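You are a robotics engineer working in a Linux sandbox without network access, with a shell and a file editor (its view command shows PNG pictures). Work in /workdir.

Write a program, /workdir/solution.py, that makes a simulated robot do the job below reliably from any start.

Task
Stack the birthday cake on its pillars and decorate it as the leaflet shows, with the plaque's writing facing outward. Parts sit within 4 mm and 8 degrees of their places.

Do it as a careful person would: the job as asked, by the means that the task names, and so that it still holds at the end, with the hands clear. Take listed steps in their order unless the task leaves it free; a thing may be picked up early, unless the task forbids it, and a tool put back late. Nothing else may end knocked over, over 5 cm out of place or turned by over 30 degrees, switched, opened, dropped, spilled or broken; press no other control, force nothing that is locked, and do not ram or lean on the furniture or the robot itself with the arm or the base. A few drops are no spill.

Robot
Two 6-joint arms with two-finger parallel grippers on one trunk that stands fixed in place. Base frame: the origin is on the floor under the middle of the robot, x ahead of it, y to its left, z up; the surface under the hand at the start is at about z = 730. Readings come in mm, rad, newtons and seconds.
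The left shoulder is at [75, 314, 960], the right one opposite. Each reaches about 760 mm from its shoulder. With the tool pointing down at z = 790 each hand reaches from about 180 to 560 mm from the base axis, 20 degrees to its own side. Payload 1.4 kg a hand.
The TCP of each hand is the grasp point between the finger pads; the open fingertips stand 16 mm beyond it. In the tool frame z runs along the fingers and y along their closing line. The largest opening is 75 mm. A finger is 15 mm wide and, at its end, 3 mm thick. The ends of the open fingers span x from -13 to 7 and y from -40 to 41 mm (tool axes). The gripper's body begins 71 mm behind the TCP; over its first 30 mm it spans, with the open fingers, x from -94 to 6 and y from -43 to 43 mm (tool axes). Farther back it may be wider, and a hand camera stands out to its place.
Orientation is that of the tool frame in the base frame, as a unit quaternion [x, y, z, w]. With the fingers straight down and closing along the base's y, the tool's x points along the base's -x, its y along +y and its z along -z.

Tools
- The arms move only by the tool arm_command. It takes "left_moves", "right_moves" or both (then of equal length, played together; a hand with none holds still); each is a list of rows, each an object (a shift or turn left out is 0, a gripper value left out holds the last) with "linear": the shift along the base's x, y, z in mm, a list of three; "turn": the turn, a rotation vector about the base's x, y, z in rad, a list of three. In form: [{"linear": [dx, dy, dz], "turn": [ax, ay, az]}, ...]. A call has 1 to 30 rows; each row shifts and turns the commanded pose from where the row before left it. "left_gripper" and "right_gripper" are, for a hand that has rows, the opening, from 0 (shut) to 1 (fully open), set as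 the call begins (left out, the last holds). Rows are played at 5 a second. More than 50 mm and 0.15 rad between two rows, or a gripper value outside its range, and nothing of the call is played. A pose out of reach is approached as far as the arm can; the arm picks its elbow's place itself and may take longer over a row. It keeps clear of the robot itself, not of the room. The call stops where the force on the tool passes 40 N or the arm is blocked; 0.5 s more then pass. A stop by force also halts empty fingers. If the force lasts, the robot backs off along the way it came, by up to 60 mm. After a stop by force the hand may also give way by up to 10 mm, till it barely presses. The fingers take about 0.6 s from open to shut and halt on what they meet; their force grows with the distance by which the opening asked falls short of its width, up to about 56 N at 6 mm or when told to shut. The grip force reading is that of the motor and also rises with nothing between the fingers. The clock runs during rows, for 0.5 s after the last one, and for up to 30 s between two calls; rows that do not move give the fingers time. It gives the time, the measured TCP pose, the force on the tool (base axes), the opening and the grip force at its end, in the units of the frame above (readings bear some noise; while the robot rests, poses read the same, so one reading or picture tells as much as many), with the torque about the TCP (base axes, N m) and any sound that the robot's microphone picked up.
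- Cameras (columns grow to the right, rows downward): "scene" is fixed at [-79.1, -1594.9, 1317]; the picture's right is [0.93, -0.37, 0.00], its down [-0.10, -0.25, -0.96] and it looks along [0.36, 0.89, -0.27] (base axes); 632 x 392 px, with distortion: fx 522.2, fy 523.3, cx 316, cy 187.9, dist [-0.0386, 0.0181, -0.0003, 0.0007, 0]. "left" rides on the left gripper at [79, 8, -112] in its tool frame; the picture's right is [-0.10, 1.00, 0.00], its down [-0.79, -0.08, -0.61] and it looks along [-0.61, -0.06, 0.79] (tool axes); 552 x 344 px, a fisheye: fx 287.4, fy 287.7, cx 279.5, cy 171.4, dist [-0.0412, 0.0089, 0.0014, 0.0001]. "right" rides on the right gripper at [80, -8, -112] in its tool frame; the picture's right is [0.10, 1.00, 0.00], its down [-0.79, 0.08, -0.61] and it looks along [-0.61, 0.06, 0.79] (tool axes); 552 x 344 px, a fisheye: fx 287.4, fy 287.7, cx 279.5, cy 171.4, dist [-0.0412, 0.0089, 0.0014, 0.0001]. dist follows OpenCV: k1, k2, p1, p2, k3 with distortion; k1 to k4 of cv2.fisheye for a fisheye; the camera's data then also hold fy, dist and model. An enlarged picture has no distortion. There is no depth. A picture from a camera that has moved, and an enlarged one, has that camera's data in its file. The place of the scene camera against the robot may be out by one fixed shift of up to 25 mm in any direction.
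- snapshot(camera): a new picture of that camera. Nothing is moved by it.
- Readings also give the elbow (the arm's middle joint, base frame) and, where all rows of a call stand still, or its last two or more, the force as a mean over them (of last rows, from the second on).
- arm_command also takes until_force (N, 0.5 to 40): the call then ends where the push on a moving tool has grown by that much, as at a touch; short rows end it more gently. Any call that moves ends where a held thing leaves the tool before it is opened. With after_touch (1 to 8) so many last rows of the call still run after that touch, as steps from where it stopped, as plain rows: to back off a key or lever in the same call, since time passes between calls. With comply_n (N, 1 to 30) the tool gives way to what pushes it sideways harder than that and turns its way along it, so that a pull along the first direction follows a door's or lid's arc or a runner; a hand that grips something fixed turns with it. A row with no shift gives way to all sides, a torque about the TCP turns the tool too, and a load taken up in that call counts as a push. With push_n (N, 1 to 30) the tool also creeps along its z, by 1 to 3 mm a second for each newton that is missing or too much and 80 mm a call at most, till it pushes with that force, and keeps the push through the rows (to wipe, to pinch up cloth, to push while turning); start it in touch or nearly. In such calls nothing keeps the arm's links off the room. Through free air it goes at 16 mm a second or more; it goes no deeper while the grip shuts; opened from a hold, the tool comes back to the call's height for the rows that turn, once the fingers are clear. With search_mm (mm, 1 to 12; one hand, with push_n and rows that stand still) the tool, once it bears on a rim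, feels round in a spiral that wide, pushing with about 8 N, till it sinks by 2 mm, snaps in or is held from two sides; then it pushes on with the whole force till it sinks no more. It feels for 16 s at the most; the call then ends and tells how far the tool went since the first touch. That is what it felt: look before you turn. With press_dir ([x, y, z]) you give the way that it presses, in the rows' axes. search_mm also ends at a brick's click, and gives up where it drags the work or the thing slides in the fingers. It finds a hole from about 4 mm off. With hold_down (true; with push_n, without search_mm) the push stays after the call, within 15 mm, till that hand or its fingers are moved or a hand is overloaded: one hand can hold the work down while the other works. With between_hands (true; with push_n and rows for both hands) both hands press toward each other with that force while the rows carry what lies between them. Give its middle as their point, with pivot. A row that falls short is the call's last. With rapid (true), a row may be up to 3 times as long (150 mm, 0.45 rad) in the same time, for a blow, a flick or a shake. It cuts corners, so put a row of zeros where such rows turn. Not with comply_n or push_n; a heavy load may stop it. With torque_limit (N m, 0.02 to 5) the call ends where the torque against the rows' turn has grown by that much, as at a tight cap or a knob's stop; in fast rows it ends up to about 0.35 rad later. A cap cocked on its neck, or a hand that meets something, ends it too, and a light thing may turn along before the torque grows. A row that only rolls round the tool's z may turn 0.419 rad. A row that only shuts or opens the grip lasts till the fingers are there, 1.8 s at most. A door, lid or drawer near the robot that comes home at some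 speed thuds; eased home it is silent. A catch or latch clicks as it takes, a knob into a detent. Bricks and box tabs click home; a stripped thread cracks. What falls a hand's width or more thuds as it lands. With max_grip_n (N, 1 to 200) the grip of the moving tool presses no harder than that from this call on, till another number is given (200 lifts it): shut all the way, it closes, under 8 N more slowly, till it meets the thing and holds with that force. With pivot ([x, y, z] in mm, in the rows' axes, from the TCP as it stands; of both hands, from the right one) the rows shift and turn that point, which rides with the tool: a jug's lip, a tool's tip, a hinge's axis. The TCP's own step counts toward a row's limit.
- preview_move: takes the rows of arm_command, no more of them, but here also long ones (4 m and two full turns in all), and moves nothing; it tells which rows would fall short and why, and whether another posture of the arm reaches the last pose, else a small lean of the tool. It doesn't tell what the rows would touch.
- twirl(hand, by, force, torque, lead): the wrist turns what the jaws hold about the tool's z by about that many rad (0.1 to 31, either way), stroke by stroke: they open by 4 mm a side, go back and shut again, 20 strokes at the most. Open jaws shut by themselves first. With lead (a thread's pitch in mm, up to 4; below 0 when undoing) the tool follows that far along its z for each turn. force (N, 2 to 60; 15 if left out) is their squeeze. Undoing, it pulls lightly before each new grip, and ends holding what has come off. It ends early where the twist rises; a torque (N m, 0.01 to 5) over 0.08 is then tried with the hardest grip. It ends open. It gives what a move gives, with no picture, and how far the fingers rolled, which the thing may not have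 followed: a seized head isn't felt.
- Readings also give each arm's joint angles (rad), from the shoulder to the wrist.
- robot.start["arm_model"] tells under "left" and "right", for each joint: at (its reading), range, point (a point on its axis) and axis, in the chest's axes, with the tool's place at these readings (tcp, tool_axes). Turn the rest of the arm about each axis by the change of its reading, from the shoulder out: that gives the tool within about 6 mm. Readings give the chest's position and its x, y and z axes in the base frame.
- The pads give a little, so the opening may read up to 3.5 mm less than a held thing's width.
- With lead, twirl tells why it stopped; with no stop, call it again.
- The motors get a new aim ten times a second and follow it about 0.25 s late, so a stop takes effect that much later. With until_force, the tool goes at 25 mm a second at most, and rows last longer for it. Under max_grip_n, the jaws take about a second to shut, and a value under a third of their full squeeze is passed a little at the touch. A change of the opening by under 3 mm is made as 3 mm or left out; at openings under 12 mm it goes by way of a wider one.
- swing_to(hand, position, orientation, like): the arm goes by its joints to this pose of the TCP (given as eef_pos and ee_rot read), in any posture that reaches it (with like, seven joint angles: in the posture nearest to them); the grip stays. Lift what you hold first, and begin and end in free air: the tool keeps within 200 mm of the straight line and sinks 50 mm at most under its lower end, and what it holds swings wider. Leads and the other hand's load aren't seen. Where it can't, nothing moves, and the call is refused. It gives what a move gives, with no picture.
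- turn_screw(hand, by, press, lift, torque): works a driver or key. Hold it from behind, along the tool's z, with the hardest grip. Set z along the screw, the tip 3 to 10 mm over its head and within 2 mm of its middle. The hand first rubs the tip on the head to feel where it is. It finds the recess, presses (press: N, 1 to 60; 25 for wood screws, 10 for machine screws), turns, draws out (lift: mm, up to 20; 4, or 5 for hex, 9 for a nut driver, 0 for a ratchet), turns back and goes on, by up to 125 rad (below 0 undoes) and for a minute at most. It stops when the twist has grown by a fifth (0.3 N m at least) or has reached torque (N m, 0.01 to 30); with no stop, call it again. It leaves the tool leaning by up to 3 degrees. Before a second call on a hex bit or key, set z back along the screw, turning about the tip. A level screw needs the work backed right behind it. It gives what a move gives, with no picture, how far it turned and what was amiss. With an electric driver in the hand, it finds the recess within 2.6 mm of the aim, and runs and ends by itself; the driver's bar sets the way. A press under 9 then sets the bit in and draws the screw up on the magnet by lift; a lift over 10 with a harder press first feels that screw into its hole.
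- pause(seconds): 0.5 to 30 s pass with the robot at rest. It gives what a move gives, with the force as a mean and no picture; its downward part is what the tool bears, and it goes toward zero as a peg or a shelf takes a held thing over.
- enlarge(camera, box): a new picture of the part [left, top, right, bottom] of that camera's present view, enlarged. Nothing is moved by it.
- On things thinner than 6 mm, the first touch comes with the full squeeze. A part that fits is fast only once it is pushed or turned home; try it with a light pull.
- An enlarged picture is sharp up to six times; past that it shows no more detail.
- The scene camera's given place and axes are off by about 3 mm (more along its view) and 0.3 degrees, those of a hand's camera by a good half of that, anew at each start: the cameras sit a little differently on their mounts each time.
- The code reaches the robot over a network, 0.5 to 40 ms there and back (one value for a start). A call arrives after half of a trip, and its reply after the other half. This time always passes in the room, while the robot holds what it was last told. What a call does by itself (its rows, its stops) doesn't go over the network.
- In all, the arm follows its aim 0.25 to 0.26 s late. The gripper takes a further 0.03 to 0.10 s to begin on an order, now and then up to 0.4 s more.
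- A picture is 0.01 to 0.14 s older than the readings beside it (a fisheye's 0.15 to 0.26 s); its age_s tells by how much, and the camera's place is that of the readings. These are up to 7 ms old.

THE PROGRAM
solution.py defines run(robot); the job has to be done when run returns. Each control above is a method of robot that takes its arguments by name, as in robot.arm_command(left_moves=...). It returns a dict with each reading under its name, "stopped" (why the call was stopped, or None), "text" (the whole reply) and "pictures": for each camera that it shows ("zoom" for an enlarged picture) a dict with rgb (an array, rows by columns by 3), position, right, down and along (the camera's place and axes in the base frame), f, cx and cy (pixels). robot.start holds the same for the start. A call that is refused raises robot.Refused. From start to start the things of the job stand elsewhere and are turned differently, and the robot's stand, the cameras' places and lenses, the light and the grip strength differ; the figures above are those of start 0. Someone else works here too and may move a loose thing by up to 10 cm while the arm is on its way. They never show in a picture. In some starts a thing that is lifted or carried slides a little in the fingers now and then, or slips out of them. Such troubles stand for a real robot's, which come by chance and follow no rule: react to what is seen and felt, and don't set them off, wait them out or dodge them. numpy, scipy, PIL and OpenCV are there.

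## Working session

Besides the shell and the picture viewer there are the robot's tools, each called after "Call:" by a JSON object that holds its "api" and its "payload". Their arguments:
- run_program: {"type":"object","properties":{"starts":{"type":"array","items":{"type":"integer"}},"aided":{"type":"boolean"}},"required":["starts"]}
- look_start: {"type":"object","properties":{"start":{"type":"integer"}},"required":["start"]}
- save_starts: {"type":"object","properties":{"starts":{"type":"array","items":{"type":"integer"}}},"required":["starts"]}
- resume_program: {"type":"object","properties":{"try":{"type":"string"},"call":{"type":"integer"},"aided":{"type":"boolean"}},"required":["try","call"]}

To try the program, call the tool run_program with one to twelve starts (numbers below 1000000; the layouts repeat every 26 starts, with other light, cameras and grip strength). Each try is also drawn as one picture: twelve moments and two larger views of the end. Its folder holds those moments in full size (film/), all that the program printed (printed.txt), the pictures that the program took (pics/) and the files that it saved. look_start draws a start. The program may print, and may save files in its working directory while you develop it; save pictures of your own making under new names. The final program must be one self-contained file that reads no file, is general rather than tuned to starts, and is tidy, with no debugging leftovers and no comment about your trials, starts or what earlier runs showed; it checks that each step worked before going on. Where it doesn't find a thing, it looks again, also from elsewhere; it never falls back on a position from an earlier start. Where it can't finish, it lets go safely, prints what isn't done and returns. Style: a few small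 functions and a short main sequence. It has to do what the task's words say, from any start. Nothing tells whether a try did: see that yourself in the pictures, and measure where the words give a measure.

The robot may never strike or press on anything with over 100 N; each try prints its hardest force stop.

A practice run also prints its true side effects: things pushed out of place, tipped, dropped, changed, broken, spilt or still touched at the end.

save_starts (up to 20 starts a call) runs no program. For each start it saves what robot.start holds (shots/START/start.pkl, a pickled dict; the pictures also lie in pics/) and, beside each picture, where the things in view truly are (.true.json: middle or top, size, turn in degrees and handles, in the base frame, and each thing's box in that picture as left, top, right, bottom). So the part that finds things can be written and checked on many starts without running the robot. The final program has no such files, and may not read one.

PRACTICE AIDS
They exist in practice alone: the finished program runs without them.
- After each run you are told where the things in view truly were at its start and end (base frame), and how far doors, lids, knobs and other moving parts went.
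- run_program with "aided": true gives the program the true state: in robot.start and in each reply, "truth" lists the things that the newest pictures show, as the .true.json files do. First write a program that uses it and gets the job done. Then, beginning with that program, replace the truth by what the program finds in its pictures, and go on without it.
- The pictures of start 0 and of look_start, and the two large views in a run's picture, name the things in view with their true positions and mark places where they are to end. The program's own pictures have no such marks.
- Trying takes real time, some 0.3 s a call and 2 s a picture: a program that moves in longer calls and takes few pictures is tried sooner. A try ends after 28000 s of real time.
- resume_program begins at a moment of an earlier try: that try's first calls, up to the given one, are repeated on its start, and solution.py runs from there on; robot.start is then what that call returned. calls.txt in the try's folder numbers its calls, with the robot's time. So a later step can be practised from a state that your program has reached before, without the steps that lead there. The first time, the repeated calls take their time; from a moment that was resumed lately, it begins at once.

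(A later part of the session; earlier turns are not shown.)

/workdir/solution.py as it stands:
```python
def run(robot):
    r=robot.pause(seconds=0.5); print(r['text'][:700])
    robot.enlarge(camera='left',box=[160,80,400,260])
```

```bash
cd /workdir; ls; ls src tools; wc -l src/* tools/*; cat build.sh
```

```text
build.sh
pics
runs
shots
solution.py
src
start0
tools
view
src:
1_base.py
2_arm.py
3_vision.py
4_models.py
5_world.py
6_parts.py
old

tools:
ba.py
base.py
dev.py
errm.py
hy.py
kin.py
last.sh
log.py
mont.py
off.py
offb.py
plot.py
raw.py
replay.py
res.py
shape.py
t_cake.py
tab.py
vis.py
    168 src/1_base.py
    216 src/2_arm.py
    203 src/3_vision.py
     79 src/4_models.py
    134 src/5_world.py
    142 src/6_parts.py
      0 src/old
     57 tools/ba.py
     29 tools/base.py
      8 tools/dev.py
     39 tools/errm.py
     11 tools/hy.py
     35 tools/kin.py
      2 tools/last.sh
     43 tools/log.py
     13 tools/mont.py
     14 tools/off.py
     53 tools/offb.py
     15 tools/plot.py
     17 tools/raw.py
      8 tools/replay.py
      8 tools/res.py
     35 tools/shape.py
     29 tools/t_cake.py
     16 tools/tab.py
     51 tools/vis.py
   1425 total
#!/bin/bash
# build.sh [extra files]: joins the sources into solution.py
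cat src/[1-9]_*.py "$@" > solution.pywc: src/old: Is a directory
```

```bash
cd /workdir; cat src/1_base.py src/2_arm.py
```

```text
import collections
import contextlib
import itertools

import cv2
import numpy as np
from scipy import ndimage
from scipy.spatial import ConvexHull
from scipy.spatial.transform import Rotation

UP = np.array([0.0, 0.0, 1.0])
inv, norm = np.linalg.inv, np.linalg.norm


class Trouble(Exception):
    """A step did not work."""


# ---------------------------------------------------------------- geometry

def rot(vector):
    return cv2.Rodrigues(np.asarray(vector, float))[0]


def rotvec(R):
    return Rotation.from_matrix(R).as_rotvec()


def frame(p=(0, 0, 0), R=np.eye(3)):
    T = np.eye(4)
    T[:3, :3], T[:3, 3] = R, p
    return T


def apply(T, X):
    return np.asarray(X, float) @ T[:3, :3].T + T[:3, 3]


def polar(radius, degrees, z=0.0):
    return np.array([radius * np.cos(np.radians(degrees)), radius * np.sin(np.radians(degrees)), z])


def pointing(azimuth, pitch, roll=0.0):
    """Tool axes: fingers pitched up from straight down toward the azimuth (degrees)."""
    return Rotation.from_euler("ZYZ", [azimuth, 180 - pitch, roll], degrees=True).as_matrix()


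def raised(T, height):
    return frame(UP * height) @ T


def between(A, B, s):
    return frame(A[:3, 3] + s * (B[:3, 3] - A[:3, 3]), rot(s * rotvec(B[:3, :3] @ A[:3, :3].T)) @ A[:3, :3])


def difference(A, B):
    """Shift and turn that take pose B to pose A."""
    return np.r_[A[:3, 3] - B[:3, 3], rotvec(A[:3, :3] @ B[:3, :3].T)]


class Belief:
    """Kalman state shared by the arms' joint errors and the poses of all things."""

    def __init__(self):
        self.x, self.P = np.zeros(0), np.zeros((0, 0))

    def add(self, sigma):
        index = len(self.x) + np.arange(len(sigma))
        self.x, self.P = np.pad(self.x, (0, len(sigma))), np.pad(self.P, (0, len(sigma)))
        self.reset(index, sigma)
        return index

    def reset(self, index, sigma):
        self.x[index], self.P[index], self.P[:, index] = 0, 0, 0
        self.loosen(index, sigma)

    def loosen(self, index, sigma, keep=np.ones(6)):
        self.x[index] *= keep
        self.P[index] *= keep[:, None]
        self.P[:, index] *= keep
        self.P[index, index] += np.square(sigma)

    def save(self):
        return self.x.copy(), self.P.copy()

    def restore(self, state):
        self.x, self.P = state[0].copy(), state[1].copy()

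    def update(self, prior, H, residual, weight):
        """One pass of an iterated update; `prior` is the state before the first pass."""
        x, P = prior
        self.P = np.linalg.solve(np.eye(len(x)) + P @ (H.T * weight) @ H, P)
        self.x = x + self.P @ (H.T @ (weight * (residual + H @ (self.x - x))))


class Solid:
    """A convex piece of a thing. Its colour tells its outline in a picture, true to `sigma` mm."""

    def __init__(self, points, colour=None, sigma=0.3):
        self.points, self.colour, self.sigma = np.asarray(points, float), colour, sigma
        self.centre = self.points.mean(0)
        self.radius = norm(self.points - self.centre, axis=1).max()
        self.planes = None
        if np.ptp(self.points, axis=0).min() > 0:
            self.planes = np.unique(ConvexHull(self.points).equations.round(4), axis=0)

    def distance(self, X):
        return (X @ self.planes[:, :3].T + self.planes[:, 3]).max(-1)

    def hides(self, eye, X, margin):
        """Which sight lines from the eye to the points X pass through this solid?"""
        length = norm(X - eye, axis=1)
        start = self.planes[:, :3] @ eye + self.planes[:, 3] - margin
        slope = (X - eye) @ self.planes[:, :3].T / length[:, None] + 1e-12
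        enter = np.where(slope < 0, -start / slope, 0).max(1)
        leave = np.where(slope > 0, -start / slope, np.inf).min(1)
        return (enter < leave) & (leave > 0) & (enter < length - 4 * margin)


def lathe(profile, centre=(0, 0, 0)):
    """Points of a round body from (height, radius) pairs."""
    angles = np.linspace(0, 360, 20 + int(max(r for _, r in profile) / 2), endpoint=False)
    rings = [ring for a, b in zip(profile, profile[1:]) for ring in np.linspace(a, b, int(abs(a[0] - b[0]) / 20) + 2)[1:]]
    return np.array([polar(r, a, z) + centre for z, r in profile[:1] + rings for a in angles])


def box(x, y, z):
    return np.array(list(itertools.product(x, y, z)), float)


def wire(*corners):
    """Points along the edges of the convex body with these corners."""
    corners = np.concatenate(corners)
    edges = {pair for face in ConvexHull(corners).simplices for pair in itertools.combinations(sorted(face), 2)}
    return np.concatenate([np.linspace(corners[a], corners[b], int(norm(corners[a] - corners[b]) / 12) + 2) for a, b in edges])


class Thing:
    """A rigid body whose pose on its parent (a thing, an arm or the room) is part of the belief.

    Its marks (point, colour, radius) are the spots by which it is found in a picture.
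    """

    def __init__(self, belief, name, solids=(), marks=()):
        self.belief, self.name, self.solids, self.marks = belief, name, list(solids), list(marks)
        self.index = belief.add([0] * 6)
        self.parent, self.base = None, np.eye(4)

    def put(self, parent, base, sigma):
        self.parent, self.base = parent, base
        self.belief.reset(self.index, sigma)
        return self

    def local(self):
        x = self.belief.x[self.index]
        return self.base @ frame(x[:3], rot(x[3:]))

    def pose(self):
        return self.parent.pose() @ self.local() if self.parent else self.local()

    def twists(self):
        """How each state moves the body: velocity at the base origin above, spin below."""
        J = self.parent.twists() if self.parent else np.zeros((6, len(self.belief.x)))
        T = self.pose()
        axes = (T @ inv(self.local()) @ self.base)[:3, :3]
        J[:3, self.index[:3]], J[3:, self.index[3:]] = axes, axes
        J[:3, self.index[3:]] = np.cross(T[:3, 3], axes.T).T
        return J


# ---------------------------------------------------------------- arms

def finger(side):
    tip, knee = box([-9, 4], [0, 3], [16.5]), box([-35], [0, 14], [-25])
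    pieces = wire(tip, knee, box([-35, 7], [0, 27], [-55])), wire(knee, box([-94, 7], [0, 27], [-55, -71]))
    return [Solid(piece * [1, side, 1]) for piece in pieces]


def palm():
    return [Solid(wire(box([-94, 6], [-45, 45], [-60, -101]))), Solid(lathe([(-101, 36), (-205, 38)], (-44, 0, 0)))]


def camera_on_stalk():
    return [Solid(wire(box([-10], [-10, 10], [-122, -145]), box([72, 108], [-25, 25], [-113, -147])))]


class Arm:
    """One arm. Its poses are true ones: the readings plus the joint errors that the pictures show."""

    OFFSET = np.array([14, 55, 55, 55, 35, 40]) / 1000
    STIFFNESS = np.array([80, 80, 80, 10, 10, 10]) * 1000
    DRIFT = np.array([4, 4, 5, 7, 7, 8]) / 1000
    NOISE = np.array([1.5, 3.5, 6, 3.5, 3, 3]) / 1000
    USED = [0, 1, 3, 4, 5, 6]

    def __init__(self, robot, side, belief):
        self.robot, self.side, self.belief = robot, side, belief
        model, chest = robot.start["arm_model"][side], np.array(robot.start["chest position"])
        self.zero, self.range, self.points, self.axes = (np.array(model[key])[self.USED]
                                                         for key in ("at", "range", "point", "axis"))
        self.points, self.axes = self.points + chest, self.axes / norm(self.axes, axis=1)[:, None]
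        self.rest = frame(model["tcp"] + chest, Rotation.from_matrix(np.array(model["tool_axes"]).T).as_matrix())
        self.offset, self.drift = belief.add(self.OFFSET), belief.add(self.DRIFT)
        H = np.zeros((3, len(belief.x)))
        H[:, self.offset] = self.jacobian(self.zero)[:3]
        belief.update(belief.save(), H, np.zeros(3), np.full(3, 1 / 5 ** 2))  # the fingertips are read to a few mm
        self.camera = Thing(belief, "camera", camera_on_stalk()).put(self, np.eye(4), [1.2] * 3 + [0.002] * 3)
        self.body = [Thing(belief, "hand", solids).put(self, np.eye(4), [0] * 6)
                     for solids in (finger(1), finger(-1), palm())]
        self.sag, self.play = np.zeros(6), np.array([9, 25, 17, 17, 14, 16]) / 1000
        self.q = self.zero
        self.read(robot.start)
        self.synchronise()

    def chain(self, q):
        R, t, points, axes = np.eye(3), np.zeros(3), [], []
        for point, axis, angle in zip(self.points, self.axes, q - self.zero):
            points.append(R @ point + t)
            axes.append(R @ axis)
            turn = rot(axis * angle)
            t, R = t + R @ (point - turn @ point), R @ turn
        return frame(t, R) @ self.rest, np.array(points), np.array(axes)

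    def fk(self, q):
        return self.chain(q)[0]

    def jacobian(self, q, at=None):
        T, points, axes = self.chain(q)
        return np.r_[np.cross(axes, (T[:3, 3] if at is None else at) - points).T, axes.T]

    def error(self):
        return self.belief.x[self.offset] + self.belief.x[self.drift]

    def pose(self):
        return self.fk(self.q + self.error())

    def twists(self):
        J = np.zeros((6, len(self.belief.x)))
        J[:, self.offset] = J[:, self.drift] = self.jacobian(self.q + self.error(), np.zeros(3))
        return J

    def joints(self, T, seed=None):
        """The joint readings that put the tool at T, or None if it is out of reach."""
        weight, error = np.array([1, 1, 1, 200, 200, 200]), self.error()
        q = self.q if seed is None else seed
        for _ in range(25):
            miss = weight * difference(T, self.fk(q + error))
            if norm(miss) < 0.05:
                return q if np.all((q > self.range[:, 0] + 0.06) & (q < self.range[:, 1] - 0.06)) and q[2] < 2.7 else None
            J = weight[:, None] * self.jacobian(q + error)
            step = np.linalg.solve(J.T @ J + 10 * np.eye(6), J.T @ miss)
            q = q + step * min(1, 0.4 / np.abs(step).max())
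            q[2] = max(q[2], 0.45)
        return None

    def posture(self, T):
        """The joint readings for T, wherever the arm is now."""
        tilt = np.arccos(-T[2, 2])
        roll = np.arctan2(T[2, 1], -T[2, 0]) if tilt > 1.2 else 0
        return self.joints(T, np.array([np.radians(self.azimuth(T[:3, 3])), 0.6 + tilt / 4, 1.3, 1.2 - 1.4 * tilt, 1.57, -roll]))

    def read(self, reply):
        get = lambda key: np.array(reply[f"{self.side}_{key}"])
        q, weight = get("joint angles")[self.USED], np.array([4, 4, 4, 700, 700, 700])
        miss = difference(frame(get("eef_pos"), Rotation.from_quat(get("ee_rot")).as_matrix()), self.fk(q))
        J = weight[:, None] * self.jacobian(q)
        q = q + np.linalg.solve(J.T @ J + 1e6 * np.eye(6), J.T @ (weight * miss))
        keep = np.exp(-np.abs(q - self.q) / 0.2)
        self.belief.loosen(self.drift, self.DRIFT * np.sqrt(1 - keep ** 2), keep)
        self.q, self.width, self.force = q, float(get("gripper_width")), get("wrist_force")
        self.body[0].base, self.body[1].base = frame([0, self.width / 2, 0]), frame([0, -self.width / 2, 0])

    def azimuth(self, point):
        """The direction from this arm's base to the point, in degrees."""
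        return np.degrees(np.arctan2(*(point[:2] - self.points[0, :2])[::-1]))

    def synchronise(self):
        """Make the commanded pose the present one."""
        self.command, T = self.q, self.fk(self.q)
        with contextlib.suppress(self.robot.Refused):
            self.read(self.robot.swing_to(hand=self.side, position=T[:3, 3].tolist(),
                                          orientation=Rotation.from_matrix(T[:3, :3]).as_quat().tolist()))

    def follow(self, path, learn=True):
        """Lead the joints through a path, each one ahead by its friction's dead band, which is learnt."""
        commands, last, lag, start = [], self.q, self.command - self.q, self.q
        for q in path:
            way = np.sign(q - last) * (np.abs(q - last) > 3e-4)
            wanted = self.sag + way * self.play
            new = np.where(way * (wanted - lag) > 0, wanted, lag)
            if np.abs(new - lag).max() > 0.01:
                commands.append(last + lag + 0.8 * (new - lag))
            commands.append(q + new)
            last, lag = q, new
        drive({self: commands + commands[-1:] * 2})
        if learn:
            surprise = np.clip(self.command - self.q - self.sag - way * self.play, -0.012, 0.012)
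            pulled = (way * (self.q - start) > 0.002) | (way * surprise > 0)
            self.sag = self.sag + 0.2 * surprise * pulled
            self.play = self.play + 0.12 * way * surprise * pulled

    def line(self, poses, step, q=None):
        """Joint readings along straight lines through the poses, or None if that is out of reach."""
        q = self.q if q is None else q
        path, T = [], self.fk(q + self.error())
        for goal in poses:
            gap = difference(goal, T)
            n = int(max(norm(gap[:3]) / step, norm(gap[3:]) / 0.12)) + 1
            for s in np.arange(1, n + 1) / n:
                q = self.joints(between(T, goal, s), q)
                if q is None:
                    return None
                path.append(q)
            T = goal
        return path

    def move(self, *poses, step=35.0, learn=True):
        path = self.line(poses, step)
        if path is None:
            raise Trouble(f"the {self.side} arm cannot reach")
        if len(path) > 1:
            path.insert(-1, 0.25 * path[-2] + 0.75 * path[-1])
        self.follow(path, learn)

    def nudge(self, goal, point, weight=(1, 1, 0.5, 40, 40, 15), learn=True):
        """One fine step toward the goal, by those joints that gain more than their scatter costs.

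        `point` (tool frame) is the spot that counts. Returns False if no step would help.
        """
        T = self.pose()
        miss = weight * difference(goal @ frame(point), T @ frame(point))
        J = np.array(weight)[:, None] * self.jacobian(self.q + self.error(), apply(T, point))
        side, best = np.sign(self.command - self.q - self.sag), (miss @ miss, np.zeros(6))
        for used in itertools.product([0, 1], repeat=6):
            step = np.linalg.solve((J * used).T @ (J * used) + 60 * np.eye(6), (J * used).T @ miss)
            scatter = used * self.NOISE * np.where(step * side < 0, 1.2, 0.8) * norm(J, axis=0)
            cost = norm(J @ step - miss) ** 2 + scatter @ scatter
            if cost < best[0] - 1e-6:
                best = cost, step
        if best[1].any():
            n = int(norm(miss[:3]) / 3) + 1
            self.follow([self.q + best[1] * k / n for k in range(1, n + 1)], learn)
        return best[1].any()

    def settle(self, goal, point=(0, 0, 0), tries=4, **options):
        for _ in range(tries):
            if not self.nudge(goal, point, **options):
                return

    def load(self, point):
        """The force with which the tool pushes at that point of it, told by how far the joints trail."""
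        J = self.jacobian(self.q + self.error(), apply(self.pose(), point))[:3]
        return np.linalg.lstsq((J / self.STIFFNESS / self.play).T, (self.command - self.q - self.sag) / self.play)[0]

    def strain(self, goal, point, force):
        """Aim at the goal with the joints led so far ahead that the tool exerts the force there."""
        q = self.joints(goal)
        if q is None:
            raise Trouble(f"the {self.side} arm cannot reach")
        J = self.jacobian(q + self.error(), apply(goal, point))[:3]
        drive({self: np.linspace(self.command, q + self.sag + J.T @ force / self.STIFFNESS, 5)[1:]})

    def grip(self, width, force=200):
        drive({self: [self.command] * 4}, **{f"{self.side}_gripper": min(width / 75, 1.0)}, max_grip_n=force)


def drive(plans, **options):
    """Play the joint commands planned for one arm, or for both in step."""
    rows = []
    for commands in zip(*plans.values()):
        steps = np.array([difference(arm.fk(q), arm.fk(arm.command)) for arm, q in zip(plans, commands)])
        n = int(max(norm(steps[:, :3], axis=1).max() / 49, norm(steps[:, 3:], axis=1).max() / 0.145)) + 1
        rows += [[{"linear": step[:3], "turn": step[3:]} for step in (steps / n).tolist()]] * n
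        for arm, q in zip(plans, commands):
            arm.command = q
    for start in range(0, len(rows), 30):
        moves = {f"{arm.side}_moves": [row[k] for row in rows[start:start + 30]] for k, arm in enumerate(plans)}
        reply = arm.robot.arm_command(**moves, **options)
        for arm in plans:
            arm.read(reply)
        if reply["stopped"] or "out of reach" in reply["text"]:
            for arm in plans:
                arm.synchronise()
            raise Trouble(f"an arm was stopped ({reply['stopped'] or 'out of reach'})")
```

```bash
cd /workdir; cat src/3_vision.py src/4_models.py
```

```text
# ---------------------------------------------------------------- vision

# Weights on log red, green and blue that make a colour stand out, and the contrast to expect of it.
COLOURS = {"pink": ((1, -2, 1), 0.8), "yellow": ((0, 1, -1), 0.7), "blue": ((-1, 0, 1), 0.8),
           "white": ((-1.075, -0.06, 0.985), 0.2), "dark": ((-0.5, -0.4, -0.1), 0.4), "light": ((0.5, 0.4, 0.1), 0.25)}


class View:
    """A picture from a hand camera, whole or enlarged round a point; valid while that arm rests."""

    def __init__(self, arm, point=None, half=None):
        self.arm = arm
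        arm.belief.loosen(arm.drift, [0.0008] * 6)
        if point is None:
            self.take(arm.robot.snapshot(camera=arm.side)["pictures"][arm.side])
        else:
            self.take(arm.robot.start["pictures"][arm.side], arm.zero)
            size = np.clip(half * self.f[0] / norm(point - self.pose()[:3, 3]), 35, 150)
            centre = np.clip(self.project(point), size, np.array(self.log.shape[1::-1]) - size)
            corners = [int(v) for v in (*(centre - size), *(centre + size))]
            self.take(arm.robot.enlarge(camera=arm.side, box=corners)["pictures"]["zoom"])

    def take(self, picture, q=None):
        self.log = np.log(cv2.GaussianBlur(picture["rgb"].astype(np.float32), (0, 0), 0.8) + 8)
        self.f = np.array([picture["f"], picture.get("fy", picture["f"])])
        self.c, self.dist = np.array([picture["cx"], picture["cy"]]), picture.get("dist")
        axes = Rotation.from_matrix(np.array([picture[k] for k in ("right", "down", "along")]).T).as_matrix()
        self.on_tool = inv(self.arm.fk(self.arm.q if q is None else q)) @ frame(picture["position"], axes)

    def pose(self):
        return self.arm.camera.pose() @ self.on_tool

    def project(self, X, pose=None):
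        X = apply(inv(self.pose() if pose is None else pose), X)
        if self.dist is None:
            return X[..., :2] / np.maximum(X[..., 2:], 1) * self.f + self.c
        r = norm(X[..., :2], axis=-1, keepdims=True) + 1e-9
        angle = np.arctan2(r, X[..., 2:])
        return X[..., :2] / r * angle * np.polyval([*self.dist[::-1], 1], angle ** 2) * self.f + self.c

    def channel(self, colour):
        weights, contrast = COLOURS[colour]
        return self.log @ np.float32(weights) / contrast

    def inside(self, uv):
        framed = np.all((uv > 3) & (uv < np.array(self.log.shape[1::-1]) - 4), -1)
        return framed if self.dist is None else framed & (norm(uv - self.c, axis=-1) < 285)

    def spots(self, colour, radius):
        """How much each pixel looks like the middle of a spot of that colour and size."""
        image = cv2.GaussianBlur(self.channel(colour), (0, 0), 0.35 * radius)
        ring = [cv2.warpAffine(image, np.c_[np.eye(2), polar(1.8 * radius + 1, angle)[:2]], image.shape[::-1],
                               borderMode=cv2.BORDER_REPLICATE) for angle in range(0, 360, 30)]
        spots = image - np.sort(ring, axis=0)[-3 if colour == "dark" else -5]
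        for thing in self.arm.body[:2]:
            for solid in thing.solids:
                uv = self.project(apply(thing.pose(), solid.points))
                cv2.fillConvexPoly(spots, cv2.convexHull(np.int32(np.clip(uv, -9999, 9999))), 0)
        return spots


def hidden(eye, X, things, owners=None, margin=1.0):
    """Which of the points X do the things hide from the eye? No point is hidden by its owner."""
    result = np.zeros(len(X), bool)
    rays = (X - eye) / norm(X - eye, axis=1)[:, None]
    for thing in things:
        back = inv(thing.pose())
        for solid in (s for s in thing.solids if s.planes is not None):
            near = norm(np.cross(rays, apply(thing.pose(), solid.centre) - eye), axis=1) < solid.radius + margin
            if owners is not None:
                near &= owners != id(solid) + id(thing)
            if near.any():
                result[near] |= solid.hides(apply(back, eye), apply(back, X[near]), margin)
    return result


def outlines(view, things, obstacles):
    """Points on the visible outlines of the things: (thing, solid, local points, normals in the picture)."""
    found, pose = [], view.pose()
    for thing in things:
        T = thing.pose()
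        for solid in (s for s in thing.solids if s.colour):
            uv = view.project(apply(T, solid.points), pose)
            if not view.inside(uv).any() or apply(inv(pose) @ T, solid.points)[:, 2].min() < 10:
                continue
            hull = cv2.convexHull(np.float32(uv), returnPoints=False).ravel()
            sides = np.roll(uv[hull], -1, 0) - uv[hull]
            ends = np.r_[0, np.cumsum(norm(sides, axis=1) + 1e-9)]
            along = np.linspace(0, ends[-1], int(np.clip(ends[-1] / 5, 10, 70)), endpoint=False)
            k = np.searchsorted(ends, along, "right") - 1
            share = ((along - ends[k]) / np.diff(ends)[k])[:, None]
            points = (1 - share) * solid.points[hull[k]] + share * solid.points[np.roll(hull, -1)[k]]
            normals = sides[k] @ [[0, -1], [1, 0]] / np.diff(ends)[k, None]
            found.append((thing, solid, points, normals))
    if not found:
        return []
    X = np.concatenate([apply(thing.pose(), points) for thing, _, points, _ in found])
    owners = np.concatenate([[id(solid) + id(thing)] * len(points) for thing, solid, points, _ in found])
    seen = view.inside(view.project(X)) & ~hidden(pose[:3, 3], X, obstacles, owners)
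    seen = np.split(seen, np.cumsum([len(item[2]) for item in found]))
    return [(t, s, p[keep], n[keep]) for (t, s, p, n), keep in zip(found, seen) if keep.sum() > 2]


def sensitivity(view, thing, X, normals):
    """How the states move the points' pixels along the normals; also their pixels and pixels per mm."""
    pose = view.pose()
    uv, *moved = view.project(X + np.r_[np.zeros((1, 3)), np.eye(3)][:, None] * 0.01, pose)
    g = ((moved - uv) * normals).sum(-1).T / 0.01
    return np.c_[g, np.cross(X, g)] @ (thing.twists() - view.arm.camera.twists()), uv, norm(g, axis=1)


def find_edges(image, uv, normals, reach, span):
    """Along each normal, the offset at which the image falls most, and by how much it falls."""
    steps = np.linspace(-1, 1, 31)
    offsets = steps * reach[:, None]
    before, after = (ndimage.map_coordinates(
        image, (uv[:, None] + (offsets + side * span[:, None])[..., None] * normals[:, None]).transpose(2, 0, 1)[::-1],
        order=1, mode="nearest") for side in (-1, 1))
    fall, rows = before - after, np.arange(len(uv))
    peaks = (fall[:, 1:-1] >= fall[:, :-2]) & (fall[:, 1:-1] >= fall[:, 2:])
    k = (np.clip(fall[:, 1:-1], 0, 0.8) * peaks * (1 - 0.7 * steps[1:-1] ** 2)).argmax(1) + 1
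    a, b, c = fall[rows, k - 1], fall[rows, k], fall[rows, k + 1]
    fine = np.clip(0.5 * (a - c) / np.minimum(a - 2 * b + c, -1e-6), -0.5, 0.5)
    return offsets[rows, k] + fine * reach / 15, b * peaks[rows, k - 1]


def track(view, things, obstacles, prior, widest=7.0):
    """Fit the belief to the outlines in a picture. Returns the share of each thing's outline that fits."""
    belief = view.arm.belief
    P, images = belief.P, {colour: view.channel(colour) for colour in COLOURS}
    for number, narrowing in enumerate([1, 0.7, 0.45, 0.3, 0.15, 0, 0]):
        if number % 2 == 0:
            samples = outlines(view, things, obstacles)
        rows, fits = [], {}
        for thing, solid, points, normals in samples:
            H, uv, scale = sensitivity(view, thing, apply(thing.pose(), points), normals)
            sigma = np.hypot(solid.sigma * scale, 0.3)
            doubt = np.minimum(3 * np.sqrt(np.abs((H @ P * H).sum(1))), widest * scale)
            reach = narrowing * doubt + 3 * sigma + 1
            offset, fall = find_edges(images[solid.colour], uv, normals, reach, np.maximum(1.2, reach / 12))
            trust = np.clip(4 * fall - 0.5, 0, 1) / (1 + (2.5 * offset / reach) ** 2) ** (1 + (narrowing < 0.4))
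            rows.append((H, offset, trust / sigma ** 2 * min(1, 8 / len(uv))))
            fits.setdefault(thing, []).extend((fall > 0.2) & (np.abs(offset) < 2 * sigma + 0.3))
        if rows:
            belief.update(prior, *(np.concatenate(column) for column in zip(*rows)))
    return {thing: np.mean(fit) for thing, fit in fits.items() if len(fit) > 12}


def landmarks(view, group):
    """The group's marks in a picture: (thing, its point, map of likely middles, pixels per mm)."""
    found, maps = [], {}
    for thing in group:
        for point, colour, radius in thing.marks:
            scale = view.f[0] / norm(apply(thing.pose(), point) - view.pose()[:3, 3])
            key = colour, 1.25 ** round(np.log(np.clip(radius * scale, 2, 50)) / np.log(1.25))
            if key not in maps:
                maps[key] = view.spots(*key)
            found.append((thing, point, maps[key], scale))
    return found


def search(view, marks, middle, span, swing):
    """Try the marks at all shifts and turns about the middle; yields the likeliest motions."""
    grid = np.arange(-span, span + 1, 5.0)
    shifts, turns = box(grid, grid, [0]), [rot(UP * angle) for angle in np.arange(-swing, swing + 0.01, 0.07)]
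    score = 0
    for thing, point, spots, scale in marks:
        spots = ndimage.maximum_filter(np.clip(spots, 0, 0.5), int(8 * scale) | 1)
        spots = cv2.GaussianBlur(spots, (0, 0), 2.5 * scale)
        X = middle + np.array([R @ (apply(thing.pose(), point) - middle) for R in turns])
        uv = view.project(X[:, None] + shifts)
        score += view.inside(uv) * ndimage.map_coordinates(spots, uv.transpose(2, 0, 1)[::-1], order=1)
    for _ in range(5):
        turn, shift = np.unravel_index(score.argmax(), score.shape)
        yield frame(middle + shifts[shift], turns[turn]) @ frame(-middle)
        score[max(turn - 3, 0):turn + 4, norm(shifts - shifts[shift], axis=1) < 15] = 0


def align(view, marks, prior, motion):
    """Fit the belief coarsely to the marks, first seeking them where the motion takes them.

    Returns the share of the marks that were met.
    """
    marks = [mark for mark in marks if view.inside(view.project(apply(motion @ mark[0].pose(), mark[1])))]
    for reach in (10, 8, 5, 4):
        met = []
        for thing, point, spots, scale in marks:
            guess, size = view.project(apply(motion @ thing.pose(), point)), int(reach * scale) + 2
            if view.inside(guess):
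                patch = cv2.getRectSubPix(spots, (2 * size + 1,) * 2, guess)
                offset = np.array(np.unravel_index(patch.argmax(), patch.shape))[::-1] - size
                if patch.max() > 0.1 and norm(offset) < size - 0.5:
                    met.append((thing, point, guess + offset, 1 / (0.5 + 4 * scale ** 2 + 0.1 * offset @ offset)))
        for _ in range(3 if met else 0):
            rows = []
            for thing, point, spot, weight in met:
                H, uv, _ = sensitivity(view, thing, apply(thing.pose(), [point, point]), np.eye(2))
                rows.append((H, spot - uv[0], np.full(2, weight)))
            view.arm.belief.update(prior, *(np.concatenate(column) for column in zip(*rows)))
        motion = np.eye(4)
    return len(met) / max(len(marks), 4)


# ---------------------------------------------------------------- the things
# A tier's frame lies in the middle of its top; a part's frame is where it meets the surface that it stands in.

TABLE = 730.0
PILLAR_SEATS = [polar(50, angle) for angle in (0, 120, -120)]
ROSE_SEATS = {"pink": [polar(94, angle) for angle in (-60, 60, -140, 140)],
              "yellow": [polar(94, angle) for angle in (-20, 20, -100, 100)]}
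PLAQUE_SEAT = polar(92, 180)
CANDLE_SEATS = [polar(42, angle) for angle in (-60, 0, -120, 60, 180, 120)]
TRAY = (["pink rose", "yellow rose"] * 2 + ["yellow rose", "pink rose", "yellow rose", "pink rose", "crown"]
        + ["candle"] * 6)
LOST, NUDGED, SEATED = [70, 70, 0.4, 0, 0, 0.3], [1, 1, 0, 0, 0, 0.006], [0.3, 0.3, 0.2, 0.008, 0.008, 0.01]
PILLAR_HEIGHT, PLATE_TOP, PLATE_BOTTOM = 63.0, -55.5, -59.0


def holes(seats, bore, rim):
    """Outlines and marks of chamfered holes in the icing."""
    return ([Solid(lathe([(z, radius)], seat), colour, 0.25) for seat in seats
             for z, radius, colour in ((0, rim, "white"), (-1, bore, "dark"))], [(seat, "dark", rim - 0.5) for seat in seats])


def large_tier():
    roses, pillars = holes(ROSE_SEATS["pink"] + ROSE_SEATS["yellow"], 3.5, 4.7), holes(PILLAR_SEATS, 5.4, 6.5)
    body = [Solid(lathe([(0, 111), (-2, 116), (-7, 118), (-55, 118)]), "white", 1.0),
            Solid(lathe([(-55, 119), (-78, 123)])), Solid(lathe([(-78, 140), (-90, 140)])),
            Solid(box([-3.5, 3.5], [-20.75, 20.75], [0]) + PLAQUE_SEAT, "dark", 0.25)]
    return body + roses[0] + pillars[0], roses[1] + pillars[1]


def small_tier():
    candles, centre = holes(CANDLE_SEATS, 2.8, 4.0), holes([np.zeros(3)], 3.5, 4.7)
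    body = [Solid(lathe([(0, 56.6), (-2, 61), (-6, 62.6), (-35, 62.6)]), "white", 1.0),
            Solid(lathe([(-35, 63), (-51, 63)]), "pink", 0.6), Solid(lathe([(-51, 67), (PLATE_TOP, 67)])), Solid(lathe([(PLATE_TOP, 84), (PLATE_BOTTOM, 84)]), "white", 0.5),
            *(Solid(lathe([(-74, 3), (-71, 6), (PLATE_BOTTOM, 6)], seat), "white") for seat in PILLAR_SEATS)]
    return body + candles[0] + centre[0], candles[1] + centre[1]


def pin(length, radius):
    return Solid(lathe([(-length, 0.4 * radius), (0.8 * radius - length, radius), (0, radius)]), "white", 0.25)


def pillar():
    profiles = [(0, 12.5), (4, 12.5), (5, 11.5)], [(5, 10.5), (47, 10.5)], [(47, 12.5), (61.5, 12.5), (63, 11)]
    socket = Solid(lathe([(PILLAR_HEIGHT, 7)]), "dark")
    return ([pin(42, 5), *(Solid(lathe(profile), "white") for profile in profiles), socket],
            [(UP * PILLAR_HEIGHT, "dark", 5.5), (UP * 58, "white", 13), (UP * 5, "white", 13)])


def plaque():
    corners = [np.r_[x, (polar(6, angle)[:2] + [20, 11]) * [sy, sz] + [0, 17]]
               for x in (-2.5, 2.5) for sy in (-1, 1) for sz in (-1, 1) for angle in range(0, 91, 30)]
    return [Solid(box([-2.5, 2.5], [-19.5, 19.5], [-12, 0]), "dark"), Solid(corners, "dark")], []


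def rose(colour):
    head = lathe([(0, 8), (3, 13), (9, 16.5), (16, 16.5), (21, 9)])
    return [pin(23, 3), Solid(head, colour, 0.9), Solid(lathe([(21.5, 3.2)]), "light", 0.2)], [(UP * 12, colour, 14)]


def crown():
    return ([pin(23, 3), Solid(lathe([(0, 14), (22, 14)]), "yellow"), Solid(lathe([(22, 14), (32, 15.5)]))],
            [(UP * 14, "yellow", 14)])


def candle():
    return ([pin(19, 2.3), Solid(lathe([(0, 7.5), (9, 7.5)]), "blue"), Solid(lathe([(9, 4), (50, 4), (55, 0.8)]), "blue"),
             Solid(lathe([(55, 0.6), (60, 0.6)]))], [(UP * 5, "blue", 6)])


# How each part is held: grip height, opening, width between the pads, squeeze, length of its pin, hand pitches.
Hold = collections.namedtuple("Hold", "height opening width force pin pitches")
HOLDS = {"pillar": Hold(47, 45, 24.2, 25, 42, (25, 30, 20, 35, 40, 45, 50, 55)),
         "plaque": Hold(26, 72, 50.4, 15, 12, (25, 20, 30, 35, 40, 45)),
         "pink rose": Hold(17, 48, 30, 15, 23, (25, 20, 30, 15, 35)),
         "yellow rose": Hold(17, 48, 30, 15, 23, (25, 20, 30, 15, 35)),
         "crown": Hold(19, 46, 27.8, 15, 23, (30, 35, 25, 40, 45, 20)),
         "candle": Hold(30, 24, 6.4, 25, 19, (30, 35, 25, 40, 45, 20))}
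```

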